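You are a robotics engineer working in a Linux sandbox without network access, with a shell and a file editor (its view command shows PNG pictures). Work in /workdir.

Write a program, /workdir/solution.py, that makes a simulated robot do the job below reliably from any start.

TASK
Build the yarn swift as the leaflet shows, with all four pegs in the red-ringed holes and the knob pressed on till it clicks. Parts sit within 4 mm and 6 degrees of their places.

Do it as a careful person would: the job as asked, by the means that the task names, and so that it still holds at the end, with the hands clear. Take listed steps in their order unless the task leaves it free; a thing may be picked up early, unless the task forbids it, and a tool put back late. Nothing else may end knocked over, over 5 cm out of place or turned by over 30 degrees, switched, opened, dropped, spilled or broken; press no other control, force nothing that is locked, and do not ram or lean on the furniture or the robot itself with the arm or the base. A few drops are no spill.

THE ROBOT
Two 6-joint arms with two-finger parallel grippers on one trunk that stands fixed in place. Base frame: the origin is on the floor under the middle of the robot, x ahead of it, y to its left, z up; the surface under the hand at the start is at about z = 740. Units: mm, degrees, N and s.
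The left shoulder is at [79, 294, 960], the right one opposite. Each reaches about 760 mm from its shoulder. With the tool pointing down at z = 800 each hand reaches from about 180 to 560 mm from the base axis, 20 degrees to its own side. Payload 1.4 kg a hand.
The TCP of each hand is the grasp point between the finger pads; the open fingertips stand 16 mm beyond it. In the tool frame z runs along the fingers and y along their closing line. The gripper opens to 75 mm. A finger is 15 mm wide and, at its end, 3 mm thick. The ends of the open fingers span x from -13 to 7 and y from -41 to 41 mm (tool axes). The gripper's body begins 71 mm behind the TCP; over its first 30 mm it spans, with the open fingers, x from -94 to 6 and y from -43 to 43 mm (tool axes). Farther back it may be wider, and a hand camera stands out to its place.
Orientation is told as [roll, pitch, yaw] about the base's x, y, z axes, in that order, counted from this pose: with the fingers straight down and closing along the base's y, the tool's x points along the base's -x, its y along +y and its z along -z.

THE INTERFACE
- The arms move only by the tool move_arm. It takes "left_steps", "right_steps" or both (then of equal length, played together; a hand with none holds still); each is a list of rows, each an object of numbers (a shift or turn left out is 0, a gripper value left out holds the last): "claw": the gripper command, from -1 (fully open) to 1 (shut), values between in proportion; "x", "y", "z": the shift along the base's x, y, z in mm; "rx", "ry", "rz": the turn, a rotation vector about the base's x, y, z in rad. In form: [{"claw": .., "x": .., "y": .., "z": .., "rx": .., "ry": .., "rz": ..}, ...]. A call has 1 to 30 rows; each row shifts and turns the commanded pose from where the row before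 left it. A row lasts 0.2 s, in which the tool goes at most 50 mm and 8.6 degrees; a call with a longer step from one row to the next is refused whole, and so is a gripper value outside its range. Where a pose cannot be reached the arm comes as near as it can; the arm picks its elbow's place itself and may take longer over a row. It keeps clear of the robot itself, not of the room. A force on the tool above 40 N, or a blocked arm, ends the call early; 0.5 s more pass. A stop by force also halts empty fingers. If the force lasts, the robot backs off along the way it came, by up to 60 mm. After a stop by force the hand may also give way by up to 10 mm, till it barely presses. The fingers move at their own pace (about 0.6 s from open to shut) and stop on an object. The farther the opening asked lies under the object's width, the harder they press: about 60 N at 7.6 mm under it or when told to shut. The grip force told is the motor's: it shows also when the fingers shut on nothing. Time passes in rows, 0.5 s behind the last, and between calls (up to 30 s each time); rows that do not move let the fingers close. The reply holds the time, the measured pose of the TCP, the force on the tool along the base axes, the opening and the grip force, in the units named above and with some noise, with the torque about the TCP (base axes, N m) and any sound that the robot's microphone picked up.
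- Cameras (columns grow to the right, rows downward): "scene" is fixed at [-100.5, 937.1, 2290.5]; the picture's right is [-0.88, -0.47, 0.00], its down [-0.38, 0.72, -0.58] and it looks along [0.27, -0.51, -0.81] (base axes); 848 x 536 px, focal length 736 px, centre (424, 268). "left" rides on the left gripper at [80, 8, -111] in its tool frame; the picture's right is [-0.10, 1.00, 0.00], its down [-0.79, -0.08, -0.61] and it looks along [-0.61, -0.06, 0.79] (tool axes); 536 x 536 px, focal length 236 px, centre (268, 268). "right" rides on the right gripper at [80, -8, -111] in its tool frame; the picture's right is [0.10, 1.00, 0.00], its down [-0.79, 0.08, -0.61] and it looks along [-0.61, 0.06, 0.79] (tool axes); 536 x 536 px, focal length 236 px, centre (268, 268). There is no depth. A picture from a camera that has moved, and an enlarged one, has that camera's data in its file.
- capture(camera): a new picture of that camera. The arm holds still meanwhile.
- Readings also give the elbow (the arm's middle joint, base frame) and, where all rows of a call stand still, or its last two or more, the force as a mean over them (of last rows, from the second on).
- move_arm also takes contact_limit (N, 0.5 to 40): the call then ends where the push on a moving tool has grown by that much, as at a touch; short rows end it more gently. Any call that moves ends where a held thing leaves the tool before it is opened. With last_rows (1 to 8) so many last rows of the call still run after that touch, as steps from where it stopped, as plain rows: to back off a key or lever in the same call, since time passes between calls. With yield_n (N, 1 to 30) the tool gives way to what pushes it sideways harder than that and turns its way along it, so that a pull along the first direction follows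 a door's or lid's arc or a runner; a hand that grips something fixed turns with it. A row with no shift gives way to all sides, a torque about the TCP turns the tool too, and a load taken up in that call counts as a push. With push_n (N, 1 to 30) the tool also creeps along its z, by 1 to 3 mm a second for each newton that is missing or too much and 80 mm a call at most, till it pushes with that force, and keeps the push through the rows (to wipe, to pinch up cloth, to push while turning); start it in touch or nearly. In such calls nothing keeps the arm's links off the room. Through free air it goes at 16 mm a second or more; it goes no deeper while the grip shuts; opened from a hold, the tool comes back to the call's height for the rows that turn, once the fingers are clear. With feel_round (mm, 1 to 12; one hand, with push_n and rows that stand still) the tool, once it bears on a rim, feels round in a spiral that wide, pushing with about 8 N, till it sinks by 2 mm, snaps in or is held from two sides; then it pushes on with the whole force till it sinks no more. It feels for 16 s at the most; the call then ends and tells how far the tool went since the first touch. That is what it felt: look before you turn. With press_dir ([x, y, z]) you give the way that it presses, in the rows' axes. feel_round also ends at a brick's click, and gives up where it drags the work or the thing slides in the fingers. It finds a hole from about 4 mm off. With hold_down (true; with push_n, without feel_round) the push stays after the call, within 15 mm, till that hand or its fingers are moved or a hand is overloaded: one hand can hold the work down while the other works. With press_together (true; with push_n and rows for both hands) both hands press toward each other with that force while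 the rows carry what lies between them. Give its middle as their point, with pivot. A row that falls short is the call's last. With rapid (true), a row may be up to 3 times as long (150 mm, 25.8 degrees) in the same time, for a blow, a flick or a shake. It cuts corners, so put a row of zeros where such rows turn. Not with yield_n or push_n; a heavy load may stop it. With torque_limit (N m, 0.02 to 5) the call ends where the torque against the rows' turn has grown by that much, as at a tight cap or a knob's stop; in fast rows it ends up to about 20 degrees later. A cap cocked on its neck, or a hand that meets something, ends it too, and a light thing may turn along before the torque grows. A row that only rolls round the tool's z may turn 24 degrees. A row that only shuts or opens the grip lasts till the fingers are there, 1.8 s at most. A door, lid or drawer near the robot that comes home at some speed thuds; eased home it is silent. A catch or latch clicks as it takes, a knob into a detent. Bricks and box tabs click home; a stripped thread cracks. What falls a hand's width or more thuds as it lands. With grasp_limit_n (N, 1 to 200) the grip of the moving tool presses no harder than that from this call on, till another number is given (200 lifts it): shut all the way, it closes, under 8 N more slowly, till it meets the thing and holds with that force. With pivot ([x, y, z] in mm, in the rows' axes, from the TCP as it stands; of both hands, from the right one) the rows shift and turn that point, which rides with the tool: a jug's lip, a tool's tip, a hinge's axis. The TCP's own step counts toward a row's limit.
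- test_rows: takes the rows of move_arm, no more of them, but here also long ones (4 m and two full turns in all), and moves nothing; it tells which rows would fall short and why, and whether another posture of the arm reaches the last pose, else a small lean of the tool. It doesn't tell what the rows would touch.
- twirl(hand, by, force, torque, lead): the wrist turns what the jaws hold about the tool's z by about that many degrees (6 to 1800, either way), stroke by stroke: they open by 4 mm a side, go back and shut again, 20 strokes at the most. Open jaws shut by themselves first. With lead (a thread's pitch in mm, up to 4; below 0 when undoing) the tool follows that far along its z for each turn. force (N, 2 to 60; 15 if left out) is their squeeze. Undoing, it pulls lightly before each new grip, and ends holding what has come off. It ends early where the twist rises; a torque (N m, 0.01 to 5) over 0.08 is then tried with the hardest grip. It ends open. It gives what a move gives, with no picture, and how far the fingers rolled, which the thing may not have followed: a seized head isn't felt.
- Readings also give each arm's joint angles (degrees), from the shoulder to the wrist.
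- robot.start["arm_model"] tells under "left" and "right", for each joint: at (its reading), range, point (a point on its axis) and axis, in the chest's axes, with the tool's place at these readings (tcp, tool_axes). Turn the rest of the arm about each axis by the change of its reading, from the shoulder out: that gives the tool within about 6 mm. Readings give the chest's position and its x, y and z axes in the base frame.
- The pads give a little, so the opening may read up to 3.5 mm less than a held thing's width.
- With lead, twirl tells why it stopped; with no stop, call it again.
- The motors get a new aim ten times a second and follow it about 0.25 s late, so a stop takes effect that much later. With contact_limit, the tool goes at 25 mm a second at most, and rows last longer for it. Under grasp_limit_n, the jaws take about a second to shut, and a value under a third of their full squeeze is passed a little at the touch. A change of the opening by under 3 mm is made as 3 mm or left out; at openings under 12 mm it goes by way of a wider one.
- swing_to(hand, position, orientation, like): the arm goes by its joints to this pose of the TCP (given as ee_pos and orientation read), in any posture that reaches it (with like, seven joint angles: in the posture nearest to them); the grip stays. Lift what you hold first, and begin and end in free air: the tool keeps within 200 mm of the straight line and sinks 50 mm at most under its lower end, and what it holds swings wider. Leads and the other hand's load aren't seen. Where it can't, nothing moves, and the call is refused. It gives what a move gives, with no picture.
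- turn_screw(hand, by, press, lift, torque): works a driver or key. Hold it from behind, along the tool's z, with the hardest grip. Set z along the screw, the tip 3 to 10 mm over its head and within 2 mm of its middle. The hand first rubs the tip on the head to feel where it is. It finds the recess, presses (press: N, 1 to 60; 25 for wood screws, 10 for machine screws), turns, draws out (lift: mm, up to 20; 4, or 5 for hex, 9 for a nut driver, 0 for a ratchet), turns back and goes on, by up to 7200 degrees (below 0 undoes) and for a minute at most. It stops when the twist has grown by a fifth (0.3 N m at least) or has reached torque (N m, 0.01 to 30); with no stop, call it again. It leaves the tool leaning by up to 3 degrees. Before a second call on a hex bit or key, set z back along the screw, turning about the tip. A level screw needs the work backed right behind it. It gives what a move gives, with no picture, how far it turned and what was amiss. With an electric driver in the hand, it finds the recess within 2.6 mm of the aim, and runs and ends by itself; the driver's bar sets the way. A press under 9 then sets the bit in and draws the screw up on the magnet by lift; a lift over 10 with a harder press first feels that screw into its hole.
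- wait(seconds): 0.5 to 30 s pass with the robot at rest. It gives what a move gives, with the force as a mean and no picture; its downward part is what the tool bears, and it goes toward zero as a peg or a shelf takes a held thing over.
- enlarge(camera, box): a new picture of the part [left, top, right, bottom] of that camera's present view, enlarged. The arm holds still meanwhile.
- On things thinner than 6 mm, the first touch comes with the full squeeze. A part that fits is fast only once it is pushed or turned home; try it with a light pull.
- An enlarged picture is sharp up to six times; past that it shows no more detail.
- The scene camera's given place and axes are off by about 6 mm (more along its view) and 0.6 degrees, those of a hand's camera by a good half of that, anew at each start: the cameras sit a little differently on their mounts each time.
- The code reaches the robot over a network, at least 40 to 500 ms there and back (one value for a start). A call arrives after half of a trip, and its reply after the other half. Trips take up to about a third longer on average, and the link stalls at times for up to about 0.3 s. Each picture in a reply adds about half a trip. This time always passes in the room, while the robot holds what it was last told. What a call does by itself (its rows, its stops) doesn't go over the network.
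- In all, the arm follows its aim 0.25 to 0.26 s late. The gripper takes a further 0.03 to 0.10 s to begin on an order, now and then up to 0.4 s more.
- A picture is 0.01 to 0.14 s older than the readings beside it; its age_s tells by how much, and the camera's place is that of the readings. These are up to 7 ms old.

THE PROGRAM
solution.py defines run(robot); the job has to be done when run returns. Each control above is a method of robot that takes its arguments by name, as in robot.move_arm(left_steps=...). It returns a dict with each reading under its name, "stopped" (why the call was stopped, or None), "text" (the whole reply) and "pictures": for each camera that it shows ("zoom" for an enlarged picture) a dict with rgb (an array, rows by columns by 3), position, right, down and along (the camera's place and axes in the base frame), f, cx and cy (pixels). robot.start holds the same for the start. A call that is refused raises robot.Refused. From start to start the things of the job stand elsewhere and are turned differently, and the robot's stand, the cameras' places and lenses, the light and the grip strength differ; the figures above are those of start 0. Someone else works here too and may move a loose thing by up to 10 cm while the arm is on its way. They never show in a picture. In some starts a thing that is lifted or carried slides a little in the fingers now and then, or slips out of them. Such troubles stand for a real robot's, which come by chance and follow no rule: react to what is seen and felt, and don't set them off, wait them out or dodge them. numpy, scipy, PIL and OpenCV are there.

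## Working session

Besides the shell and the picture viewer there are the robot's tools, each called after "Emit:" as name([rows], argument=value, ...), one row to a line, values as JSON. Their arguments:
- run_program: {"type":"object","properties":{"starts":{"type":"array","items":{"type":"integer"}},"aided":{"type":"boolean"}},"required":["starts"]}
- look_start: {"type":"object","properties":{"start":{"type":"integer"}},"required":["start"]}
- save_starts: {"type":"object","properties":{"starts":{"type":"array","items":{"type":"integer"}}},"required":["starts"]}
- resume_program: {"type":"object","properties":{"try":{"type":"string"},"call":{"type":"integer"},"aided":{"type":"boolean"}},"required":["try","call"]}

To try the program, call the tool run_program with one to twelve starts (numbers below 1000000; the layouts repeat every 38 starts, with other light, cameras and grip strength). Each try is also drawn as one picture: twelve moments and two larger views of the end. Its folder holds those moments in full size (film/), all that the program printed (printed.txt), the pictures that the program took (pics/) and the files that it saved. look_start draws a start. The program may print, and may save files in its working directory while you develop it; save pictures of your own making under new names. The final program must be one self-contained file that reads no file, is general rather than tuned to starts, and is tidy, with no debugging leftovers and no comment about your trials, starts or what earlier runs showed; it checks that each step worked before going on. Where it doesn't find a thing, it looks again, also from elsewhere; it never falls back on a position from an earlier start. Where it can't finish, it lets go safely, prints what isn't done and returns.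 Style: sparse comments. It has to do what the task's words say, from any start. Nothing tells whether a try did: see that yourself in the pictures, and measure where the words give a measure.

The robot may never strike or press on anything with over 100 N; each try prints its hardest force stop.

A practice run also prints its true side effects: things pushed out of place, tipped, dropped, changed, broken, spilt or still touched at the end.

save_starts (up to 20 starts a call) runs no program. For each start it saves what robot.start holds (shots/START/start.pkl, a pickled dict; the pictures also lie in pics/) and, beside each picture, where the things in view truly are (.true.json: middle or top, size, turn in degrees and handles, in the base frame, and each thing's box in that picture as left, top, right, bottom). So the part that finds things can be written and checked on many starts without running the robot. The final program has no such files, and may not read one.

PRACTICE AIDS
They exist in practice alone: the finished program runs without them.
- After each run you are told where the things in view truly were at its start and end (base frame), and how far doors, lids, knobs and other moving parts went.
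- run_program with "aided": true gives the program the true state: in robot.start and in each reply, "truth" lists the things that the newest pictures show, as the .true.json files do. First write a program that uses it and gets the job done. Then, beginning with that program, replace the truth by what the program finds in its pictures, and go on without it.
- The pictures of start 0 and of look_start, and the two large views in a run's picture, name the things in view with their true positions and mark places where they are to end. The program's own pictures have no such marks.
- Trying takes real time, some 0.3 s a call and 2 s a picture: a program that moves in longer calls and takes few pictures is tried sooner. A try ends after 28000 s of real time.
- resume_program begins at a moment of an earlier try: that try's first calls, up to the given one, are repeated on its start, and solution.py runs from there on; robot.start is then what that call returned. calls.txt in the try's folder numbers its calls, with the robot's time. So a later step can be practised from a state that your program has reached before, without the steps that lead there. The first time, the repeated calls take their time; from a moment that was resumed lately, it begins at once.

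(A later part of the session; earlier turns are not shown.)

```bash
cd /workdir && cat src/50_arm.py
```

```text
STICK = np.array([.35, 1.3, .85, .65, .6, .58]) * DEG
RUN_UP = np.array([0, 0, 0, 3.4, 1.7, 1.7]) * DEG
STIFFNESS = np.array([80e3, 80e3, 80e3, 10e3, 10e3, 10e3])
PLAY = .12 * DEG
FINGER = np.array([[4.9, .2, 15.7], [-6.1, -.2, 13.6], [6.1, 2.5, 15.2], [6.2, 7.5, -12.5], [6.3, 20, -42.6],
                   [-30.4, .7, -13.7]])
FINGER_EDGES = [(0, 1), (0, 2), (2, 3), (3, 4), (1, 5)]
FINGER_HULLS = [[(5, 0, 16), (-5.5, 0, 16), (5, 2.6, 16), (-5.5, 2.6, 16), (6, 8, -12), (-29, 8, -12), (6, 0, -12),
                 (-29, 0, -12)],
                [(6, 8, -12), (-29, 8, -12), (6, 0, -12), (-29, 0, -12), (6, 1, -66), (6, 27, -58), (6, 27, -71),
                 (-94, 1, -66), (-94, 27, -66), (-55, 1, -36)]]


def on_both_fingers(points, opening):
    return np.array([np.multiply(points, [1, s, 1]) + [0, s * opening / 2, 0] for s in (1, -1)])


def picture_pose(picture):
    return pose(orthonormal(np.array([picture[k] for k in ('right', 'down', 'along')]).T), picture['position'])


def tool_pose(p, yaw=0., lean=0.):
    """Fingers down at p, turned by yaw and leaning ahead by lean."""
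    return pose(rz(yaw) @ rot(np.multiply.outer(lean, [0, -DEG, 0])) @ DOWN, p)


def blend(A, B, s):
    d = gap(B, A) * np.asarray(s, float)[:, None]
    return pose(rot(d[:, 3:]) @ A[:3, :3], A[:3, 3] + d[:, :3])


class Arm:
    def __init__(self, rig, hand):
        self.rig, self.hand, self.cal, self.chain = rig, hand, rig.cal, rig.cal.chains[hand]
        self.eye = nominal_mount(hand)
        self.q, self.way = self.chain.zero, np.zeros(6)
        self.fix, self.fixed_at = np.zeros(6), self.q
        self.read(rig.robot.start)
        self.aim = self.q.copy()
        self.bias, self.stick = np.zeros(6), STICK.copy()
        self.trail, self.nudges = STICK.copy(), np.zeros(6)
        self.holds = self.grip = None

    def read(self, reply):
        h = self.hand
        R = Rotation.from_euler('xyz', reply[h + '_orientation'], degrees=True).as_matrix() @ DOWN
        told = np.array(reply[h + '_joint angles'])[JOINTS] * DEG
        M, J = self.chain.jacobian(told)
        w = np.r_[[1 / .1] * 3, [1 / (.05 * DEG)] * 3] ** 2
        e = gap(pose(R, reply[h + '_ee_pos']), M)
        q = told + np.linalg.solve(J.T @ (J * w[:, None]) + np.eye(6) / (.04 * DEG) ** 2, J.T @ (w * e))
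        self.way = np.clip(self.way + (q - self.q) / PLAY, -1, 1)
        self.q, self.opening = q, reply[h + '_opening']

    def correction(self, q):
        return self.fix * np.exp(-(np.abs(q - self.fixed_at).max(-1, keepdims=True) / (20 * DEG)) ** 2)

    def camera(self, q=None):
        q = self.q if q is None else q
        return self.cal.camera(self.hand, q + self.correction(q), self.way)

    def tool(self, q=None):
        return self.camera(q) @ inv(self.eye)

    def joints(self, M):
        """Motor angles that put the tool at M, and the degrees they have to spare."""
        q, spare = self.cal.motors(self.hand, M @ self.eye, self.way)
        return self.chain.within(q - self.correction(q), 1.5), spare

    def lever(self, point):
        """How the joints shift a point that rides with the tool, and how they turn it."""
        board = self.cal.board()
        _, axes, points = self.chain.frames(self.q + self.cal.bend(self.hand, 0, 0))
        axes, points = axes @ board[:3, :3], apply(inv(board), points)
        return np.r_[np.cross(axes, point - points).T, axes.T]

    def send(self, aims, claw=None, **options):
        aims = self.chain.within(np.array(aims), .4)
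        poses, rows = self.chain.fk(np.vstack([self.aim, aims])), []
        for d in gap(poses[1:], poses[:-1]):
            n = int(max(norm(d[:3]) / 48, norm(d[3:]) / .145)) + 1
            rows += [dict(zip(('x', 'y', 'z', 'rx', 'ry', 'rz'), (d / n).tolist()))] * n
        if claw is not None:
            rows = [dict(row, claw=float(np.clip(1 - claw / 37.5, -1, 1))) for row in rows]
        self.aim = aims[-1]
        for i in range(0, len(rows), 30):
            reply = self.rig.call('move_arm', **{self.hand + '_steps': rows[i:i + 30]}, **options)
            if reply['stopped'] or 'out of reach' in reply['text']:
                self.aim = self.q
                raise Failed(f'the {self.hand} arm stopped short: {reply["stopped"] or "out of reach"}')
        return reply

    def rest(self):
        """Takes the strain off the joints by an absolute command, since a long sum of rows drifts."""
        self.bias = self.bias / 2
        aim = self.chain.within(self.q + self.lead(0), .4)
        M = self.chain.fk(aim)
        angles = Rotation.from_matrix(M[:3, :3] @ DOWN).as_euler('xyz', degrees=True)
        before = self.q
        try:
            self.rig.call('swing_to', hand=self.hand, position=M[:3, 3].tolist(), orientation=angles.tolist(),
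                          like=np.insert(aim / DEG, 2, 0).tolist())
            self.aim = aim
        except self.rig.robot.Refused as e:
            dbg('!! refused', None, e=str(e))
            self.send([aim])
        dbg('rest', None, moved=(self.q - before) / DEG, bias=self.bias / DEG, stick=self.stick / DEG)

    def lead(self, way, q=None):
        """How far the command has to run ahead of joints that move this way, against friction and the load."""
        sag = 0
        if self.holds:
            M, axes, points = self.chain.frames(self.q if q is None else q)
            levers = (M @ self.grip)[..., None, :3, 3] - points
            sag = np.cross(axes, levers)[..., 2] * SHAPES[self.holds].weight / STIFFNESS
        return self.bias + way * self.stick + sag

    def learn(self, way, before):
        """Learns the friction from where the joints that were to slide came to rest."""
        sign = np.round(way)
        slid = (self.q - before) * sign > .1 * DEG
        miss = np.where(slid, self.aim - self.q - self.lead(way), sign * .25 * DEG) * (sign != 0)
        self.bias = np.clip(self.bias + .35 * miss, -DEG, DEG)
        self.stick = np.clip(self.stick + .12 * miss * sign, .6 * STICK, 1.5 * STICK)

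    def follow(self, qs, speed, claw=None, free=True):
        """Runs along a path of joint angles, easing in and out."""
        qs = np.vstack([self.q, qs])
        poses = self.chain.fk(qs)
        d = gap(poses[1:], poses[:-1])
        run = np.r_[0, np.cumsum(np.maximum(norm(d[:, :3], axis=1), 300 * norm(d[:, 3:], axis=1)) + 1e-6)]
        t = np.linspace(0, 1, int(1.35 * run[-1] / (speed / 5)) + 3)
        s = run[-1] * (t - .35 * np.sin(2 * np.pi * t) / (2 * np.pi))
        qs = np.stack([np.interp(s, run, column) for column in qs.T], 1)
        way, aims = np.zeros(6), []
        for k in range(1, len(qs)):
            step = qs[min(k + 1, len(qs) - 1)] - qs[max(k - 2, 0)]
            way = np.clip(way + step / (.25 * DEG), -1, 1)
            aims.append(qs[k] + self.lead(way, qs[k]))
        self.send(aims + aims[-1:], claw)
        late = qs[-min(4, len(qs))]
        if free:
            self.learn(np.where(np.abs(qs[-1] - late) > .7 * DEG, way, 0), late)
        if run[-1] > 100:
            self.trail, self.nudges = (self.trail + self.stick) / 2, np.zeros(6)

    def line(self, start, goal):
        n = int(norm(gap(goal, start) * [1, 1, 1, 300, 300, 300]) / 12) + 2
        return self.joints(blend(start, goal, np.linspace(0, 1, n)))[0]

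    def move(self, *goals, speed=90, free=True):
        self.follow(np.concatenate([self.line(a, b)[1:] for a, b in zip((self.tool(),) + goals, goals)]), speed, None, free)

    def slide(self, change, moving, run_up=.45, free=True):
        """Turns the chosen joints by change; small turns stick, so they are made with a run-up."""
        way, rest = np.sign(change) * moving, self.q + self.lead(0)
        back = np.where(np.abs(change) < .35 * DEG, run_up * DEG, 0) * np.abs(way)
        first = self.q - way * back + self.lead(np.where(back > 0, -way, .7 * way))
        last = np.where(moving, self.q + change + self.lead(way), rest)
        before = self.q - way * back
        self.send([first] * (1 + back.any()) + [(first + last) / 2, last, last])
        if free:
            self.learn(way, before)

    def nudge(self, change, moving):
        """Turns wrist joints by a little, always from the same side so that they come to rest alike."""
        rest, goal = self.q + self.lead(0), self.q + change
        last = rest + change + self.trail
        self.send([np.where(moving, last - RUN_UP * back, rest) for back in (1, 1, .5, 0, 0, .3)])
        self.nudges += moving
        self.trail += moving * np.clip(goal - self.q, -.5 * DEG, .5 * DEG) / (.3 + np.clip(self.nudges, 1, 3))

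    def strain(self, point, force):
        """How far the command has to run ahead of the joints to push with this force at the point."""
        return force @ self.lever(point)[:3] / STIFFNESS

    def rub(self, M, point, way, distance, force):
        """Bears towards the tool pose M and meanwhile pushes the point along way, to overcome force and go on by distance."""
        bearing, push = self.joints(M)[0], self.strain(point, way)
        push *= force + distance / (way @ self.lever(point)[:3] @ push)
        on = np.clip((bearing - self.q + push * [0, 0, 0, 1, 1, 0]) / (.25 * DEG), -1, 1)
        ramp = np.r_[0, 0, np.linspace(.15, 1, 9), 1, 1]
        self.send([bearing + push * s + self.lead(on) for s in ramp])

    def relax(self):
        self.send(np.linspace(self.aim, self.q + self.lead(0), 4)[1:])

    def settle(self, M, within=1.5, tries=3):
        """Brings all joints near their angles for M."""
        for _ in range(tries):
            change = self.joints(M)[0] - self.q
            moving = np.abs(change) * np.maximum(norm(self.lever(M[:3, 3])[:3], axis=0), 170) > within
            if not moving.any():
                break
            self.slide(change, moving)

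    def claw(self, opening):
        return self.send([self.aim], opening)

    def screens(self, camera):
        T = camera @ inv(self.eye)
        solids = [hull(P) for points in FINGER_HULLS for P in on_both_fingers(points, self.opening)]
        return [placed(solid, T) for solid in solids + [box((-96, -48, -250), (12, 48, -68))]]

    def held(self):
        return self.tool() @ self.grip

    def look(self, at=None, span=None):
        """A picture, enlarged to span mm round the point at, and placed by the board's grid."""
        view = self.rig.picture(self.hand, self.camera(), at, span)
        placed_view, first = view, len(self.cal.views[self.hand]) < 3
        if not view.locate(first) and at is not None:
            placed_view = self.rig.picture(self.hand, self.camera())
            placed_view.locate(first)
        if placed_view.info is not None:
            view.C, view.info = placed_view.C, placed_view.info
            self.cal.learn(self.hand, self.q, self.way, view.C, view.info)
            link = self.chain.ik(self.cal.board() @ view.C @ inv(self.cal.mount(self.hand)))[0]
            self.fix = link - self.q - self.cal.bend(self.hand, self.chain.gravity(self.q), self.way)
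            self.fixed_at = self.q
        view.screens = self.screens(view.C)
        return view

    def find_fingers(self, views):
        """Measures where the camera sits on the hand, from pictures that show the fingers."""
        fingers = Shape('grey', lines=on_both_fingers(FINGER, self.opening)[:, FINGER_EDGES].reshape(-1, 2, 3))
        own = [View(view.picture, self.cal.mount(self.hand), self.hand) for view in views]
        starts = [flat(0, 0, 0)] + [flat(*d) for d in np.r_[np.eye(3), -np.eye(3)] * 4]
        best = max((fit(fingers, M, [4, 4, 5, .35, .35, .35], own, reach=4) for M in starts), key=lambda f: f.support)
        self.eye = inv(best.M) @ self.cal.mount(self.hand)
        dbg('fingers', None, support=best.support, off=best.M[:3, 3])
        for view in views:
            view.screens = self.screens(view.C)


class Rig:
    def __init__(self, robot, board):
        self.robot = robot
        self.cal = Calibration({h: Chain(robot.start, h) for h in HANDS}, board)
        self.arms = {h: Arm(self, h) for h in HANDS}

    def call(self, name, **arguments):
        reply = getattr(self.robot, name)(**arguments)
        for arm in self.arms.values():
            if arm.hand + '_ee_pos' in reply:
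                arm.read(reply)
        return reply

    def picture(self, camera, C, at=None, span=None):
        whole = View(self.robot.start['pictures'][camera], C, camera)
        rows = whole.size[1]
        half = rows if at is None else max(rows / 12, span / 2 * whole.f / max(whole.depth(np.asarray(at)), 1))
        if half > .45 * rows:
            return View(self.call('capture', camera=camera)['pictures'][camera], C, camera)
        half = np.round(half * whole.size / rows)
        mid = np.round(np.clip(whole.project(at), half, whole.size - half))
        frame = [int(b) for b in np.r_[mid - half, mid + half]]
        return View(self.call('enlarge', camera=camera, box=frame)['pictures']['zoom'], C, camera)
```

```bash
cd /workdir && cat src/60_plan.py
```

```text
STEPS = ('lower foot', 'upper foot', 'spindle', 'riser', 'ring', 'lower arm', 'upper arm') + PEGS + ('knob',)
FEET, ARMS, STANDING = STEPS[:2], STEPS[5:7], PEGS + ('spindle',)
SEATS = {'lower foot': (0, 0), 'upper foot': (0, 90), 'spindle': (4, 0), 'riser': (24, 0), 'ring': (54, 0),
         'lower arm': (62, 45), 'upper arm': (62, 135), 'knob': (82, 0)}
PEG_SEAT = 5.
LEAFLET = pose(rot([0, 29 * DEG, 0]), (205, 0, TABLE_Z))
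FINGER_BALLS = np.array([(2, 1, 13, 3), (-4, 1, 12, 3), (2, 2, 5, 4), (-9, 2, 5, 4), (1, 3, -7, 5), (-11, 3, -7, 5),
                         (-22, 3, -8, 5), (-1, 6, -24, 8), (-17, 6, -24, 8), (-34, 6, -26, 8), (-5, 9, -43, 11),
                         (-28, 8, -43, 11), (-50, 6, -45, 10), (-6, 12, -62, 13), (-34, 12, -62, 13),
                         (-60, 10, -64, 13), (-83, 8, -68, 13)], float)
HAND_BALLS = np.array([(x, y, -88, 21) for x in (-8, -44, -78) for y in (-30, 0, 30)] +
                      [(-44, 0, -130, 36), (-44, 0, -175, 40), (-44, 0, -225, 62), (88, 0, -121, 24), (40, 0, -125, 12)], float)


def hand_balls(opening):
    fingers = on_both_fingers(FINGER_BALLS[:, :3], opening).reshape(-1, 3)
    return np.r_[np.c_[fingers, np.tile(FINGER_BALLS[:, 3], 2)], HAND_BALLS]


def part_balls(name, M=np.eye(4)):
    length, width, height = SHAPES[name].size
    if not SHAPES[name].round:
        r = height / 2
        balls = [(x, y, r, r) for x in np.linspace(r - length / 2 - 2, length / 2 - r + 2, int(length / 16))
                 for y in (r - width / 2, width / 2 - r)]
    elif height > width:
        balls = [(0, 0, z, width / 2) for z in np.linspace(width / 2, height - width / 2, 8)]
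    else:
        r = min(height / 2, 8)
        balls = [(*(e[:2] * (width / 2 - r)), z, r) for e in circle(8) for z in {r, height - r}]
    balls = np.array(balls)
    return np.c_[apply(M, balls[:, :3]), balls[:, 3]]


def prism(M, low, high, radius=0.):
    """An obstacle: a box, grown sideways by radius."""
    return M @ flat(*np.add(low, high) / 2), np.subtract(high, low) / 2, radius


def part_prism(name, M):
    length, width, height = SHAPES[name].size
    if SHAPES[name].round:
        return prism(M, (0, 0, 0), (0, 0, height), width / 2)
    return prism(M, (-length / 2, -width / 2, 0), (length / 2, width / 2, height))


def clearance(poses, balls, prisms):
    X = apply(poses, balls[:, :3]).astype('f4')
    best = np.full(X.shape[:-2], 60.)
    reach = norm(balls[:, :3], axis=1).max() + balls[:, 3].max() + 60
    for M, half, radius in prisms:
        origin = np.maximum(np.abs((poses[..., :3, 3] - M[:3, 3]) @ M[:3, :3]) - half, 0)
        near = norm(origin, axis=-1) < reach + radius
        if near.any():
            d = np.abs((X[near] - M[:3, 3].astype('f4')) @ M[:3, :3].astype('f4')) - half.astype('f4')
            out = np.maximum(d, 0)
            side = np.hypot(out[..., 0], out[..., 1]) - radius
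            distance = np.hypot(np.maximum(side, 0), out[..., 2]) + np.minimum(np.maximum(side, d[..., 2]), 0)
            best[near] = np.minimum(best[near], (distance - balls[:, 3]).min(-1))
    return best


def spins(name):
    return pose(rz(np.arange(0, 360, 15 if SHAPES[name].round else 180)))


def grip_width(name):
    return 14. if name in PEGS else SHAPES[name].size[1]


def grips(name):
    """Tool poses in the part's frame, and what each costs."""
    found = []
    for lean in (0, 12, 24, 36, -12):
        T = tool_pose((0, 0, 0), 0, lean)
        if name in STANDING:
            found.append((shifted(T, UP * 65 - apply(T, (-2, 0, 5))), 0, lean))
            continue
        tip = {'ring': 1.5, 'riser': 2.5}.get(name, 3.5)
        T = shifted(T, -apply(T, (-1, 0, 10)))
        T = shifted(T, UP * (tip - apply(T, FINGER[:2])[:, 2].min()))
        for x in (0,) if SHAPES[name].round else (34, 48, 65, 85, -48, -65, -85):
            found.append((shifted(T, (x, 0, 0)), max(abs(x) - 34, 0) / 40 + 1.5 * (x < 0), lean))
    return np.array([f[0] for f in found]), np.array([f[1] + (f[2] / 25) ** 2 + (f[2] < 0) * .5 for f in found])


def rolled(name, angle):
    """A bar tipped on one long edge, as the fingers tip it when they close on it aslant."""
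    return nudged(np.eye(4), np.r_[0, 0, 0, angle * DEG, 0, 0], np.array([0, -np.sign(angle) * grip_width(name) / 2, 0]))


class Plan:
    """pick: the tool's pose for taking the part; roll: by how much the part tips then."""

    def __init__(self, cost, arm, pick, roll):
        self.cost, self.arm, self.pick, self.roll = cost, arm, pick, roll


class Planner:
    """Knows where things are and chooses grips, places and routes among them."""

    def __init__(self, rig):
        self.rig, self.things, self.done = rig, {}, []

    def fixed(self):
        base = inv(self.rig.cal.board())
        shoulders = [prism(base @ flat(*arm.chain.point[0, :2]), (0, 0, 850), (0, 0, 1020), 60) for arm in self.rig.arms.values()]
        return [prism(base, (-100, -420, 795), (160, 420, 855)), prism(LEAFLET, (0, -330, 0), (200, 330, 310))] + shoulders

    def prisms(self, things, *without):
        return self.fixed() + [part_prism(n, M) for n, M in things.items() if n not in without]

    def pose_costs(self, arm, name, grip, M, things, placing, margin=3.):
        """What it costs to hold the part at M by each grip, for each of its like turns."""
        poses = M @ spins(name)[:, None] @ grip
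        opening = grip_width(name) + (10 if placing else 14)
        q, spare = arm.joints(poses)
        spare = np.minimum(spare, arm.joints(shifted(poses, UP * (45 if placing else 25)))[1] + 2)
        lowest = apply(poses, on_both_fingers(FINGER[:2], opening).reshape(-1, 3))[..., 2].min(-1)
        ok = (spare > margin) & (lowest > min(M[2, 3], 0) + margin - 3)
        cost = np.full(ok.shape, np.inf)
        if ok.any():
            T, prisms = poses[ok], self.prisms(things, name)
            room = np.min([clearance(shifted(T, UP * h), hand_balls(opening), prisms) + h / 15 for h in (0, 15, 40, 80)], 0)
            sight = apply(T, [(-80., 0, 100)])[:, 0, :2]
            cost[ok] = np.where(room > margin - 1, (np.maximum(12 - room, 0) / 5) ** 2 + (np.maximum(14 - spare[ok], 0) / 7) ** 2 +
                                (q[ok][:, 5] / 1.6) ** 2 / 2 + np.maximum(np.abs(sight) - BOARD_HALF + 50, 0).sum(1) / 80, np.inf)
            if placing and name == 'upper foot':
                cost[ok] += 3 * np.sin(2 * q[ok][:, 5]) ** 2
        return poses, cost

    def bearing(self, name, things):
        """The parts of the swift that this one is stuck on or in."""
        return [n for n in self.done if things[name][2, 3] > 3 and
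                clearance(things[name][None], part_balls(name), [part_prism(n, things[n])])[0] < 0]

    def plan(self, name, target=None, things=None):
        """The best way to take the part so that it can be put at target, or None."""
        things = self.things if things is None else things
        grip, own = grips(name)
        above = np.array([shifted(things[name], UP * h) for h in (25, 50, 75)])
        over = [part_prism(n, things[n]) for n in things if n not in [name, 'block'] + self.bearing(name, things)]
        if clearance(above, part_balls(name), over).min() < 3:
            return None
        best, onward = None, {}
        for roll in (0,) if SHAPES[name].round else (0, 9, -9, 17, -17):
            extra = abs(roll) / 3
            for arm in self.rig.arms.values() if best is None or best.cost > extra + 5 else ():
                poses, pick = self.pose_costs(arm, name, grip, things[name] @ rolled(name, roll), things, False)
                cost = own + pick.min(0) + extra
                if target is not None and np.isfinite(cost).any():
                    if arm not in onward:
                        onward[arm] = self.pose_costs(arm, name, grip, target, things, True)[1].min(0)
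                    cost += onward[arm]
                k = cost.argmin()
                if cost[k] < (best.cost if best else np.inf):
                    best = Plan(cost[k], arm, poses[pick[:, k].argmin(), k], roll)
        return best

    def layout(self, site):
        """Every part's pose in the finished swift; the pegs go from the far holes to the near ones."""
        seats = {name: site @ flat(0, 0, z, turn) for name, (z, turn) in SEATS.items()}
        holes = [seats[arm] @ flat(s * RED_HOLE, 0, PEG_SEAT) for arm in ARMS for s in (1, -1)]
        holes.sort(key=lambda M: -norm(M[:2, 3] - self.things['block'][:2, 3] + [400, 0]))
        return dict(seats, **dict(zip(PEGS, holes)))

    def in_the_way(self, site, things):
        """The loose parts that lie where the swift goes, or that it would shut in."""
        seats, found = self.layout(site), []
        held = [arm.holds for arm in self.rig.arms.values()]
        for name in (n for n in STEPS[1:] if n not in self.done + held + list(STANDING) and things[n][2, 3] < 10):
            earlier = {n: seats[n] for n in STEPS[:STEPS.index(name)]}
            feet = [part_prism(n, seats[n]) for n in FEET if n in earlier]
            if clearance(things[name][None], part_balls(name), feet)[0] < 9:
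                found.append(name)
            elif not self.plan(name, seats[name], dict(things, **earlier)) and self.plan(name, None, things):
                found.append(name)
        return found

    def site_cost(self, site):
        seats, things = self.layout(site), dict(self.things)
        moved = self.in_the_way(site, things)
        cost = sum(8. if name in ARMS else 4. for name in moved)
        for name in moved:
            del things[name]
        for name in STEPS:
            if name in things and not (name == 'lower foot' and site is things[name]):
                plan = self.plan(name, seats[name], things)
                cost += plan.cost + 3 * (name == 'lower foot') if plan else 25
            things[name] = seats[name]
        return cost

    def choose_site(self):
        """A place for the lower foot that both hands reach and that few parts have to make way for, and the moves to it."""
        base, here = inv(self.rig.cal.board()), self.things['lower foot']
        sites = [here] + [flat(*apply(base, (x, y, 746))[:2], 0, turn) for x in range(370, 461, 15)
                          for y in range(-120, 101, 20) for turn in range(0, 180, 15)]
        poses = np.array(sites)
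        where = (self.rig.cal.board() @ poses)[:, :2, 3]
        left, right = [norm(where - arm.chain.point[0, :2], axis=1) for arm in self.rig.arms.values()]
        cost = np.maximum(left - 460, 0) / 12 + np.maximum(right - 430, 0) / 12 + np.maximum(400 - where[:, 0], 0) / 15
        cost += np.maximum(np.abs(poses[:, 0, 3]) - 70, 0) / 8 + 2. * (np.arange(len(poses)) > 0)
        outward = where - self.rig.arms['left'].chain.point[0, :2]
        cost += 1.5 * np.sin(2 * (np.arctan2(outward[:, 1], outward[:, 0]) - yaw_of(poses) * DEG)) ** 2
        feet = np.r_[part_balls(FEET[0]), part_balls(FEET[1], flat(0, 0, 0, 90))]
        arms = np.concatenate([part_balls(n, flat(0, 0, *SEATS[n])) for n in ARMS])
        for name, M in self.things.items():
            if name in STEPS[1:2] + STEPS[3:7] + ('knob', 'block'):
                room = clearance(poses, part_balls(FEET[0]) if name == FEET[1] else feet, [part_prism(name, M)])
                cost += (room < 10) * (100 if name == 'block' else 8 if name in ARMS else 4) + np.clip(25 - room, 0, 15) / 15
        room = clearance(poses, arms, self.fixed() + [part_prism(n, self.things[n]) for n in PEGS])
        cost += np.maximum(45 - room, 0) / 10 + 100 * (room < 12)
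        tried = []
        for k in np.argsort(cost)[:800]:
            if all(norm(gap(poses[k], poses[j]) * [1, 1, 0, 0, 0, 100]) > 30 for j, _ in tried):
                tried.append((k, self.site_cost(sites[k]) + cost[k] / 2))
                if len(tried) % 14 == 0:
                    for j, _ in sorted(tried[-14:], key=lambda t: t[1])[:6]:
                        try:
                            return sites[j], self.clearing(sites[j])
                        except Failed:
                            continue
        raise Failed('no room for the swift')

    def clearing(self, site):
        """The moves that free the site and bring the lower foot there."""
        things, moves = dict(self.things), []
        for name in self.in_the_way(site, things):
            things[name] = self.free_spot(name, site, things)
            moves.append((name, things[name]))
        if not self.done and site is not things[FEET[0]]:
            if not self.plan(FEET[0], site, things):
                raise Failed('no hand can move the lower foot')
            moves.append((FEET[0], site))
        return moves

    def free_spot(self, name, site, things):
        """A place on the board from which the part can go on the swift when its turn comes."""
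        seats, here = self.layout(site), things[name]
        later = dict(things, **{n: seats[n] for n in STEPS[:STEPS.index(name)]})
        turns = [0] if SHAPES[name].round else yaw_of(here) + np.arange(-90, 90, 15)
        spots = np.array([flat(x, y, 0, turn) for x in range(-150, 151, 20)
                          for y in range(-440, 441, 20) for turn in turns])
        room = np.minimum(*[clearance(spots, part_balls(name), self.prisms(t, name)) for t in (things, later)])
        cost = norm(gap(spots, here) * [1, 1, 0, 0, 0, 150], axis=1) / 100 + np.maximum(40 - room, 0) / 6
        cost += np.maximum(330 - norm(spots[:, :2, 3] - site[:2, 3], axis=1), 0) / 40
        tried, best = [], (np.inf, None)
        for k in (k for k in np.argsort(cost) if room[k] > 14):
            if all(norm(gap(spots[k], spots[j]) * [1, 1, 0, 0, 0, 150]) > 35 for j in tried):
                tried.append(k)
                onward = self.plan(name, seats[name], dict(later, **{name: spots[k]}))
                there = onward and self.plan(name, spots[k], things)
                if there and cost[k] + onward.cost + there.cost < best[0]:
                    best = cost[k] + onward.cost + there.cost, spots[k]
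            if len(tried) >= (12 if best[1] is not None else 60):
                break
        if best[1] is None:
            raise Failed(f'no free place for the {name}')
        return best[1]

    def plan_swing(self, turn):
        """The arm, the swift's arm and the grip on it for swinging the arms by turn."""
        best = (np.inf, None)
        grips = np.array([shifted(tool_pose((x, 0, 16), 0, lean), UP * abs(lean) / 12) for lean in (0, 12, 24, -12)
                          for x in (-205, -110, -85, 85, 110, 205)])
        swung = {n: flat(*self.things['spindle'][:2, 3], 0, turn) @ shifted(M, -self.things['spindle'][:3, 3] * [1, 1, 0])
                 for n, M in self.things.items() if n in ARMS + PEGS}
        for arm in self.rig.arms.values():
            for name in ARMS:
                cost = sum(self.pose_costs(arm, name, grips, things[name], things, False)[1]
                           for things in (self.things, dict(self.things, **swung))) + 200 / np.abs(grips[:, 0, 3])
                i, k = np.unravel_index(cost.argmin(), cost.shape)
                if cost[i, k] < best[0]:
                    best = cost[i, k], (arm, name, spins(name)[i] @ grips[k])
        if best[1] is None:
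            raise Failed('no hand can swing the arms')
        return best[1]

    def route(self, arm, goal, opening=None):
        """Joint paths up, over and down to the tool pose goal that keep clear of everything."""
        balls, start = hand_balls(max(arm.opening, opening or 0)), arm.tool()
        if arm.holds:
            balls = np.r_[balls, part_balls(arm.holds, arm.grip)]
        other = next(a for a in self.rig.arms.values() if a is not arm)
        prisms = self.prisms(self.things, arm.holds) + [prism(other.tool(), (-100, -60, -290), (110, 60, 16)),
                                                        prism(flat(0, 0), (-900, -900, -50), (900, 900, 0))]
        low = [(apply(T, balls[:, :3])[:, 2] - balls[:, 3]).min() for T in (start, goal)]
        random, best = np.random.default_rng(0), (np.inf, None)
        for detours in (0, 6, 40):
            for level in (0, 35, 55, 85, 115, 145, 175, 205):
                up, down = [arm.line(T, shifted(T, UP * max(level - z, 0))) for T, z in zip((start, goal), low)]
                rooms = [clearance(arm.tool(qs), balls, prisms) for qs in (up, down)]
                if any(room[1:].min() < min(1, room[0] - 1) for room in rooms):
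                    continue
                for _ in range(max(detours, 1)):
                    a, b = up[-1], down[-1]
                    via = a + (b - a) * .5
                    if detours:
                        middle = arm.tool(a + (b - a) * random.uniform())
                        via = arm.joints(nudged(middle, random.normal(size=6) * [60, 60, 30, 0, 0, .4]))[0]
                    over = np.concatenate([np.linspace(p, q, int(np.abs(q - p).max() / (2.5 * DEG)) + 2)
                                           for p, q in ((a, via), (via, b))])
                    tools = arm.tool(over)
                    room = clearance(tools, balls, prisms).min()
                    cost = norm(np.diff(tools[:, :3, 3], axis=0), axis=1).sum() + 12 * (len(up) + len(down)) + level / 4
                    cost += 40 * max(24 - room, 0)
                    if room > 7 and cost < best[0]:
                        best = cost, (up, over, down[::-1]), room
            if best[1] is not None and best[2] > 16:
                break
        if best[1] is None:
            raise Failed(f'no clear way for the {arm.hand} arm')
        return best[1]
```

```bash
cd /workdir && cat src/70_hands.py src/80_fit.py
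```

```text
IN_BLOCK = dict(zip(STANDING, ((-100, 0, 7), (-50, 0, 7), (50, 0, 7), (100, 0, 7), (0, 0, 5))))
UPRIGHT = np.array([2, 2, .1, 1, 1, 1])
# x, y to the hand's own side, yaw and lean of the tool, high over the table
PARKED = (250, 500, 35, 0)
SURVEYS = (((330, 430, 15, 0), (470, 410, -10, 12), (440, 120, -20, 12), (330, 130, -45, 0)),
           ((330, 560, 45, 0), (540, 300, 10, 15), (400, 260, -60, 0), (300, 30, -25, -10)))
GOOD, FAIR = .66, .48


class Lost(Failed):
    def __init__(self, name):
        super().__init__(f'the {name} is not where it was')


def levelled(M, z):
    return flat(*M[:2, 3], z, yaw_of(M))


def in_frame(spread, M):
    """The information matrix of spreads that are given along the axes of M."""
    R = np.kron(np.eye(2), M[:3, :3])
    return R @ np.diag((np.array(spread) * ([1] * 3 + [DEG] * 3)) ** -2.) @ R.T


def framing(name, M):
    """The point and the span for an enlarged picture of the part."""
    size = SHAPES[name].size
    return (apply(M, UP * size[2] * .4), 170) if SHAPES[name].round else (None, None)


def around(name, M):
    """Poses to start a search from, the nearest first."""
    shifts = np.r_[np.zeros((1, 3)), circle(6) * 6, circle(12) * 12]
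    return [shifted(M, d) @ flat(0, 0, 0, turn) for d in shifts for turn in ((0,) if SHAPES[name].round else (0, 4, -4))]


class Hands(Planner):
    """Looks at parts, takes them, carries them and lets them go."""

    def solids(self, *without):
        return [placed(s, M) for n, M in self.things.items() if n not in without for s in SHAPES[n].solids]

    def high_pose(self, arm, x, y, yaw, lean):
        side = 1 if arm.hand == 'left' else -1
        return inv(self.rig.cal.board()) @ tool_pose((x, side * y, 968 + 25 * (ARMS[1] in self.done)), side * yaw, lean)

    def look_around(self, places):
        """Pictures from above by each empty hand."""
        views = []
        for arm in self.rig.arms.values():
            self.park(arm)
        for arm in (a for a in self.rig.arms.values() if not a.holds):
            own, first = [], not self.rig.cal.views[arm.hand]
            for place in places:
                self.fly(arm, self.high_pose(arm, *place))
                own.append(arm.look())
                dbg('survey', own[-1], located=own[-1].info is not None)
            if first:
                arm.find_fingers(own)
            self.park(arm)
            views += [view for view in own if view.info is not None]
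        return views

    def fly(self, arm, goal):
        if self.things:
            self.travel(arm, goal)
        else:
            arm.move(goal, speed=200)

    def travel(self, arm, goal, opening=None):
        up, over, down = self.route(arm, goal, opening)
        if norm(gap(arm.tool(up[-1]), arm.tool())[:3]) > 12:
            arm.follow(up[1:], 130)
        arm.follow(np.r_[over, down], 190, opening)

    def park(self, arm):
        goal = self.high_pose(arm, *PARKED)
        if norm(gap(goal, arm.tool())[:3]) > 40:
            self.fly(arm, goal)

    def make_way(self, arm):
        for other in self.rig.arms.values():
            if other is not arm:
                self.park(other)

    def measure(self, name, views, spread, start=None, reach=2.5):
        start = self.things[name] if start is None else start
        return fit(SHAPES[name], start, spread, views, self.solids(name), reach)

    def search(self, name, views, spread, starts):
        """The fit from the first start, or, if that is poor, the best one in the newest view from any start."""
        best = self.measure(name, views, spread, starts[0], 3)
        for start in starts:
            if best.support > GOOD or best.count < 12:
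                break
            found = self.measure(name, views[-1:], spread, start, 4)
            if found.support > best.support + .04 and found.count > 20:
                best = found
        return best

    def expected(self, name):
        """Where a loose part should be, and how free it is there."""
        M = self.things[name]
        floor = IN_BLOCK[name][2] if name in STANDING else ground(M[:3, 3])
        if tilt_of(M) > 1.5 + 2 * (name in STANDING) or abs(M[2, 3] - floor) > 2.5:
            return M, FREE
        return levelled(M, floor), UPRIGHT if name in STANDING else LEVEL

    def update_loose(self, name, views):
        M, spread = self.expected(name)
        found = self.search(name, views, spread, around(name, M))
        dbg('loose ' + name, views[-1], found, moved=gap(found.M, M) * [1, 1, 1, 57, 57, 57])
        if found.support < FAIR or found.count < 25:
            raise Lost(name)
        self.things[name] = found.M

    def update_held(self, arm, view):
        """Measures how the part sits in the fingers, in which it may have slid or turned."""
        name, T = arm.holds, view.C @ inv(arm.eye)
        M = self.things[name] = T @ arm.grip
        found = self.measure(name, [view], in_frame([.7, .2, .2, .3, 1, .3], T), reach=1.5)
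        slides = [(drop, turn) for drop in (0, 5, 11, -5) for turn in (0, -6, 6, -13, 13, -22, 22)]
        for k, (drop, turn) in enumerate(slides):
            if k and found.support > GOOD:
                break
            start = nudged(M, np.r_[-UP * drop, T[:3, 1] * turn * DEG], apply(T, UP * 10))
            slid = self.measure(name, [view], in_frame([3, .3, 3, .4, 4, .4], T), start, 3.)
            if slid.support > found.support + .04 and slid.count > .6 * found.count:
                found = slid
        dbg('held ' + name, view, found, moved=gap(inv(T) @ found.M, arm.grip) * [1, 1, 1, 57, 57, 57], n=k)
        self.things[name], arm.grip = found.M, inv(T) @ found.M

    def sight(self, arm):
        if arm.opening < grip_width(arm.holds) - 5:
            raise Failed(f'the {arm.holds} has slipped out')
        view = arm.look(*framing(arm.holds, shifted(arm.held(), -UP * 20)))
        self.update_held(arm, view)
        return view

    def take(self, name, target):
        plan = self.plan(name, target)
        if plan is None:
            raise Failed(f'no hand can take the {name}')
        arm, grip = plan.arm, inv(self.things[name]) @ plan.pick
        dbg('take ' + name, None, hand=arm.hand, cost=plan.cost, roll=plan.roll)
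        self.make_way(arm)
        above = apply(self.things[name], UP * SHAPES[name].size[2])[2] - plan.pick[2, 3] + 20
        self.travel(arm, shifted(plan.pick, UP * (above + 16)), grip_width(name) + 14 + 4 * (name in PEGS) + abs(plan.roll) / 3)
        arm.rest()
        views = [arm.look(*framing(name, self.things[name]))]
        self.update_loose(name, views)
        goal = self.things[name] @ grip
        dbg('over', None, err=gap(arm.tool(), goal) * [1, 1, 1, 57, 57, 57])
        arm.move(shifted(goal, UP * (above + 3)), speed=55)
        arm.settle(shifted(goal, UP * (above + 3)), 3.5, 2)
        arm.move(goal, speed=55)
        allowed = [2.5, 1.8, 4] if name in STANDING else [2.5, 4, 2] if SHAPES[name].round else [6, 4, 2.5]
        for attempt in range(4):
            views.append(arm.look(*framing(name, self.things[name])))
            self.update_loose(name, views[-2:])
            goal = self.things[name] @ grip
            miss = gap(inv(goal) @ arm.tool(), np.eye(4))
            dbg('at grip', None, miss=miss * [1, 1, 1, 57, 57, 57])
            if (np.abs(miss) < np.array(allowed + [.035, .035, .05]) * (1 + attempt / 3)).all():
                break
            arm.settle(goal, 1.3, 2)
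        else:
            raise Failed(f'the hand does not get round the {name}')
        arm.claw(0)
        dbg('shut', None, opening=arm.opening)
        if not -4.5 < arm.opening - grip_width(name) < 3:
            raise Failed(f'the fingers missed the {name}')
        view = arm.look(*framing(name, self.things[name]))
        centred = shifted(self.things[name] @ rolled(name, plan.roll), arm.tool()[:3, 1] * miss[1])
        found = self.measure(name, [view], [2, 2, .15 + abs(plan.roll) / 6, 1, 1, 2], centred, 3)
        dbg('gripped', view, found, moved=gap(found.M, self.things[name]) * [1, 1, 1, 57, 57, 57], grip=(inv(arm.tool()) @ found.M)[:3, 3])
        arm.holds, arm.grip = name, inv(arm.tool()) @ found.M
        arm.move(shifted(arm.tool(), UP * 28), speed=45, free=False)
        return arm

    def holding(self, name, target):
        """The arm that holds the part already, or else takes it."""
        return next((arm for arm in self.rig.arms.values() if arm.holds == name), None) or self.take(name, target)

    def facing(self, arm, target):
        """The like turn of target at which the hand holds the part best."""
        name = arm.holds
        cost = self.pose_costs(arm, name, inv(arm.grip)[None], target, self.things, True, -2)[1]
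        if not np.isfinite(cost.min()):
            raise Failed(f'the hand cannot bring the {name} to its place')
        return spins(name)[cost[:, 0].argmin()]

    def carry(self, arm, M):
        self.make_way(arm)
        self.travel(arm, M @ inv(arm.grip))
        arm.rest()
        return self.sight(arm)

    def bring(self, arm, M, speed=40, free=True):
        arm.move(M @ inv(arm.grip), speed=speed, free=free)

    def let_go(self, arm):
        name, self.things[arm.holds], arm.holds = arm.holds, arm.held(), None
        arm.relax()
        arm.claw(grip_width(name) + 11 + 4 * (name in PEGS))
        top = apply(self.things[name], UP * SHAPES[name].size[2])[2]
        arm.move(shifted(arm.tool(), UP * (top + 32 - arm.tool()[2, 3])), speed=60)

    def set_down(self, arm, spot):
        name, goal = arm.holds, spot @ self.facing(arm, spot)
        self.carry(arm, shifted(goal, UP * 22))
        for extra in (1.5, 5):
            self.bring(arm, shifted(goal, -UP * extra), free=False)
            dbg('lowered', None, miss=gap(arm.held(), goal) * [1, 1, 1, 57, 57, 57])
            if arm.held()[2, 3] < goal[2, 3] + 2:
                break
        self.let_go(arm)
        self.things[name] = levelled(self.things[name], goal[2, 3])
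        self.update_loose(name, [arm.look(*framing(name, self.things[name]))])

    def shift(self, name, spot):
        self.set_down(self.holding(name, spot), spot)


THREADED = ('riser', 'ring') + ARMS
SHOULDER, STUB_TOP = 78., 89.
ARM_PLAY = np.array([1, 1, .3, 1.5, 1.5, 2])
KNOB_RESTS = 3.


class Aim:
    """How a held part is to pass its rims when the shoulder alone lets it down, which is the arm's most exact motion."""

    def __init__(self, arm, goal, rim):
        self.goal, self.R, self.round = goal, goal[:3, :3], SHAPES[arm.holds].round
        J = arm.lever(goal[:3, 3])[:, 1]
        self.axis, self.pivot = J[3:], goal[:3, 3] + np.cross(J[3:], J[:3])
        self.top = self.last = goal[2, 3] + rim
        self.gates = [(self.R[:, k], self.top, 0.) for k in (0, 1)]
        if arm.holds == 'upper foot':
            # The notches meet one way at full height and the other way at half height. Tilted, the wall that the
            # shoulder's arc moves towards the lower foot enters first and guides the rest.
            drift = -J[:3] @ self.R[:, :2] / J[2]
            second = np.abs(drift).argmax()
            self.last -= rim / 2
            self.gates[second] = (self.R[:, second], self.last, rim / 2 * second)
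            dip = np.clip(drift / .15, -1, 1) * np.where(np.arange(2) == second, 3.8, 2.5) * DEG
            self.R = self.R @ rot([-dip[1], -dip[0], 0])

    def turned_to(self, M, z):
        for _ in range(3):
            angle = (z - M[2, 3]) / np.cross(self.axis, M[:3, 3] - self.pivot)[2]
            M = nudged(M, np.r_[0, 0, 0, self.axis * angle], self.pivot)
        return M

    def error(self, M):
        """The shift and turn that a part at M lacks."""
        shift = sum(axis * (axis @ (self.goal[:3, 3] - apply(self.turned_to(M, z), UP * up))) for axis, z, up in self.gates)
        return np.r_[shift[:2], 0 if self.round else wrap(yaw_of(self.goal) - yaw_of(self.turned_to(M, self.last)), 180) * DEG]

    def hover(self):
        M = pose(self.R, (*self.goal[:2, 3], self.last))
        return self.turned_to(shifted(M, self.error(M) * [1, 1, 0]), self.top + 5.5)


class Fitter(Hands):
    """Puts parts on the swift."""

    def update_stand(self, views):
        """Measures the feet, and moves along what is built on them."""
        name = FEET[FEET[1] in self.done]
        before = levelled(self.things[name], 0)
        found = self.search(name, views, LEVEL, around(name, before))
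        dbg('stand', views[-1], found, moved=gap(found.M, before) * [1, 1, 1, 57, 57, 57])
        if found.support >= FAIR and found.count >= 40:
            self.move_along(self.done, levelled(found.M, 0) @ inv(before))
        elif found.count >= 100 or ARMS[0] not in self.done:
            raise Lost(name)

    def move_along(self, names, change):
        for name in names:
            self.things[name] = change @ self.things[name]

    def update_spindle(self, views):
        found = self.measure('spindle', views, [.4, .4, .1, .3, .3, 1], levelled(self.things['spindle'], SEATS['spindle'][0]))
        dbg('spindle', views[-1], found, tilt=tilt_of(found.M))
        self.things['spindle'] = found.M

    def update_arms(self, name, views, swing=14):
        """Measures an arm, which may have swung round the spindle or dipped, and moves along what it bears."""
        before = self.things[name]
        level = flat(*apply(self.things['spindle'], UP * 67)[:2], SEATS[name][0], yaw_of(before))
        turns = sorted(np.arange(-swing, swing + 1, 1.75), key=abs)
        starts = [level @ pose(rot([0, dip * DEG, turn * DEG])) for turn in turns for dip in (0, -2.5, 2.5)]
        found = self.search(name, views, ARM_PLAY, [pose(before[:3, :3], level[:3, 3])] + starts)
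        dbg('arms ' + name, views[-1], found, moved=gap(found.M, before) * [1, 1, 1, 57, 57, 57], z=found.M[2, 3], tilt=tilt_of(found.M))
        if found.support < FAIR + .05:
            raise Lost(name)
        self.move_along([n for n in self.done if n in ARMS + PEGS], found.M @ inv(before))

    def seat(self, name):
        """Where the part belongs, by the parts that bear it, and how far above that it meets the first tight rim."""
        t = self.things
        if name == 'upper foot':
            return levelled(t['lower foot'], 0) @ flat(0, 0, 0, 90), 24.
        if name == 'spindle':
            return levelled(t['upper foot'], SEATS[name][0]), 24 - SEATS[name][0]
        if name in PEGS:
            arm, side = self.holes[name]
            return pose(rz(yaw_of(t[arm])), apply(t[arm], (side * RED_HOLE, 0, PEG_SEAT))), 18 - PEG_SEAT
        z, turn = SEATS[name]
        if name == 'upper arm':
            return levelled(t['lower arm'], z) @ flat(0, 0, 0, 90), 18.
        x, y, rim = apply(t['spindle'], UP * (STUB_TOP if name == 'knob' else SHOULDER))
        return flat(x, y, z, yaw_of(t['lower foot']) + turn), rim - z

    def update_support(self, name, views, afresh=False):
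        if name in PEGS:
            self.update_arms(self.holes[name][0], views)
            return
        self.update_stand(views)
        if afresh and 'spindle' in self.done:
            self.update_spindle(views)
        if name == 'upper arm':
            self.update_arms('lower arm', views)

    def hover(self, arm, aim):
        """Brings the part to a little above the rim, near its place; tells whether it was there already."""
        for attempt in range(5):
            M, goal = arm.held(), aim.hover()
            miss = norm(aim.error(M)[:2])
            tilt = norm(gap(aim.turned_to(M, goal[2, 3]), goal)[3:5]) / DEG
            dbg('hover', None, error=aim.error(M) * [1, 1, 57], height=M[2, 3] - aim.top, tilt=tilt)
            if 2.5 < M[2, 3] - aim.top < 9.5 and miss < 4 and tilt < 1.4:
                break
            if M[2, 3] < aim.top + 1 and attempt:
                goal = aim.turned_to(goal, goal[2, 3] + 2 * attempt)
            change = arm.joints(goal @ inv(arm.grip))[0] - arm.q
            arm.slide(change, np.abs(change) * np.maximum(norm(arm.lever(M[:3, 3])[:3], axis=0), 170) > 1.3)
        return attempt == 0

    def trim(self, arm, aim, within):
        """Works the wrist's joints till the part is aimed."""
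        free = 2 if aim.round else 3
        for _ in range(7):
            M = arm.held()
            error, J = aim.error(M), arm.lever(M[:3, 3])
            A = np.r_[J[:2] - np.outer(J[:2, 1], J[2]) / J[2, 1], J[5:]][:, 3:]
            change = np.zeros(6)
            change[3:3 + free] = np.linalg.solve(A[:free, :free], error[:free])
            effect = np.abs(change[3:] * np.r_[norm(A[:2, :2], axis=0), 50])
            dbg('trim', None, error=error * [1, 1, 57], height=M[2, 3] - aim.top, change=change[3:] / DEG, trail=arm.trail[3:] / DEG)
            if (effect < within).all() or not 1.5 < M[2, 3] - aim.top < 12:
                return
            arm.nudge(change, np.r_[0, 0, 0, effect > .8 * within])

    def align(self, arm, spin, offset):
        name, views = arm.holds, []
        within = np.array({'upper foot': [.45, .22, .35], 'upper arm': [.4, .3, .4]}.get(name, [.6] * 3 if name in STANDING else [.4] * 3))
        for k in range(6):
            views = views[-1:] + [self.sight(arm)]
            self.update_support(name, views)
            goal, rim = self.seat(name)
            aim = Aim(arm, shifted(goal @ spin, offset), rim)
            if self.hover(arm, aim):
                error = aim.error(arm.held())
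                outward = unit(np.cross(UP, aim.axis))[:2]
                parts = np.abs([error[:2] @ outward, error[:2] @ aim.axis[:2], 50 * error[2]])
                if (parts < within * (1.4 + .15 * k)).all():
                    dbg('aligned', None, parts=parts)
                    break
            self.trim(arm, aim, within)
        return aim

    def sink(self, arm, z, then=None):
        """Moves the part to height z by the shoulder alone, then straight on to a place if one is given."""
        M = arm.held()
        change = np.eye(6)[1] * (z - M[2, 3]) / arm.lever(M[:3, 3])[2, 1]
        aims = [arm.q + change * s + arm.lead(np.sign(change)) for s in (0, .35, .7, 1, 1, 1)]
        if then is not None:
            onward = arm.joints(shifted(arm.tool(), then - M[:3, 3]))[0] - arm.q - change
            way = np.clip(onward / (.25 * DEG), -1, 1)
            aims += [arm.q + change + onward * s + arm.lead(way) for s in (.3, .65, 1, 1)]
        arm.send(aims)

    def offset_from_seat(self, arm, spin):
        name = arm.holds
        self.update_support(name, [self.sight(arm)])
        goal, rim = self.seat(name)
        miss = gap(arm.held(), goal @ spin)
        dbg('DEPTH ' + name, None, rim=rim, miss=miss * [1, 1, 1, 57, 57, 57], own=miss[:3] @ (goal @ spin)[:3, :2])
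        return goal @ spin, miss[:3]

    def rub(self, arm, goal, miss, count):
        """Slides a part that rests on a rim round the spindle towards its place, its free side dipped so that it catches."""
        way, dipped = unit(-miss * [1, 1, 0]), -1
        if arm.holds == 'upper arm' and miss[2] < 10.4:
            along = goal[:3, :2].T @ way
            axis = int(abs(along[1]) > abs(along[0])) ^ (count == 3)
            way, dipped = goal[:3, axis] * np.sign(along[axis]), (-1, 1)[axis]
        R, point = rot(np.cross(UP, way) * dipped * 2.5 * DEG) @ goal[:3, :3], arm.held()[:3, 3]
        dbg('rub', None, way=way[:2], count=count)
        arm.rub(pose(R, point - UP * (6 + count)) @ inv(arm.grip), point, way, norm(miss[:2]) + 1.5, 1 + .6 * count)

    def lower(self, arm, spin, aim):
        """Works the aimed part down to its seat; tells whether it got there."""
        name, rim = arm.holds, aim.top - aim.goal[2, 3]
        rests = KNOB_RESTS * (name == 'knob')
        if aim.last < aim.top:
            self.sink(arm, aim.top - 5.5)
            if self.offset_from_seat(arm, spin)[1][2] > rim - 2:
                return False
            self.sink(arm, aim.last - 6)
        else:
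            self.sink(arm, aim.top - 3, np.r_[aim.goal[:2, 3], aim.top - 7])
        goal, miss = self.offset_from_seat(arm, spin)
        before, stalls = aim.last - goal[2, 3] + .5, 0
        while miss[2] > rests + 2 + (name in PEGS):
            entered = miss[2] < rim - 1.5
            stalled = miss[2] > before - 2
            stalls += stalled
            if stalled and (name in THREADED[:3] or name == 'upper arm' and entered) and stalls < 7:
                self.rub(arm, goal, miss, stalls - 1)
            elif not stalled or entered and stalls < 3 and name != 'upper foot':
                depth = miss[2] - rests + 2 * (name not in PEGS) + 2 * stalled if entered else miss[2] - rim + 7
                self.bring(arm, shifted(goal, UP * (miss[2] - depth)), free=False)
            else:
                return False
            before = miss[2]
            goal, miss = self.offset_from_seat(arm, spin)
        return True

    def press(self, arm, spin):
        """Presses the knob harder and harder till it clicks."""
        for force in (10, 14, 18, 22, 26, 30):
            M = arm.held()
            q = arm.joints(pose(self.seat('knob')[0][:3, :3] @ spin[:3, :3], M[:3, 3] - UP * 3) @ inv(arm.grip))[0]
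            last = q + arm.lead(np.clip((q - arm.q) / (.25 * DEG), -1, 1)) + arm.strain(M[:3, 3], -UP * force)
            reply = arm.send([arm.aim + (last - arm.aim) * s for s in (.2, .4, .6, .8, 1, 1, 1)])
            self.clicked = any('heard' in line and ('snap' in line or 'click' in line) for line in reply['text'].splitlines())
            dbg('press', None, f=force, clicked=self.clicked, force=reply[arm.hand + '_contact_force'], z=arm.held()[2, 3])
            if self.clicked or norm(arm.held()[:2, 3] - M[:2, 3]) > 8:
                break
        arm.relax()
        return self.clicked

    def approach(self, arm, spin):
        """Looks at the part and its place from well above, and threads it over the spindle's stub if it goes there."""
        name = arm.holds
        self.update_support(name, [self.sight(arm)], True)
        goal, rim = self.seat(name)
        if name in THREADED[:3]:
            over = shifted(goal @ spin, UP * (rim + STUB_TOP - SHOULDER + 6))
            self.bring(arm, over, 55)
            self.sight(arm)
            arm.settle(over @ inv(arm.grip), 1.3, 3)
        self.bring(arm, Aim(arm, goal @ spin, rim).hover())

    def fit_in(self, name):
        arm = self.holding(name, self.seat(name)[0])
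        goal, rim = self.seat(name)
        spin, room = self.facing(arm, goal), 50 if name in THREADED + ('knob',) else 22
        self.make_way(arm)
        self.travel(arm, shifted(goal @ spin, UP * (rim + room)) @ inv(arm.grip))
        for attempt in range(8):
            dbg('TRIAL ' + name)
            arm.rest()
            self.approach(arm, spin)
            aim = self.align(arm, spin, rz(attempt * 135.)[:, 0] * .4 * (attempt > 2))
            if self.lower(arm, spin, aim) and (name != 'knob' or self.press(arm, spin)):
                break
            if name == 'upper foot':
                self.sink(arm, aim.top + 12)
            else:
                self.bring(arm, shifted(self.seat(name)[0] @ spin, UP * (rim + .6 * room)), 45, free=False)
        else:
            raise Failed(f'the {name} does not go in')
        self.let_go(arm)
        self.things[name] = self.seat(name)[0] @ spin
        views = [arm.look(*framing(name, self.things[name]))]
        self.update_support(name, views)
        if not self.at_seat(name, views):
            raise Failed(f'the {name} is not seated')
        self.done.append(name)

    def at_seat(self, name, views):
        """Measures a part that should be in its place, and tells whether it is."""
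        seat = self.seat(name)[0]
        seat = seat @ flat(0, 0, 0, np.round((yaw_of(self.things[name]) - yaw_of(seat)) / 180) * 180)
        turns = (0, -2, 2, -4, 4, -6, 6) if name in ARMS else (0,)
        starts = [seat @ flat(0, 0, up, turn) for up in (0, 4, 9) for turn in turns]
        found = self.search(name, views, [1, 1, 1.2, 1.5, 1.5, 2], starts)
        miss = gap(found.M, seat)
        dbg('built ' + name, views[-1], found, miss=miss * [1, 1, 1, 57, 57, 57])
        if found.support < FAIR:
            return False
        self.things[name] = found.M
        return norm(miss[:2]) < 3.5 and miss[2] < 3 and tilt_of(found.M) < 6
```

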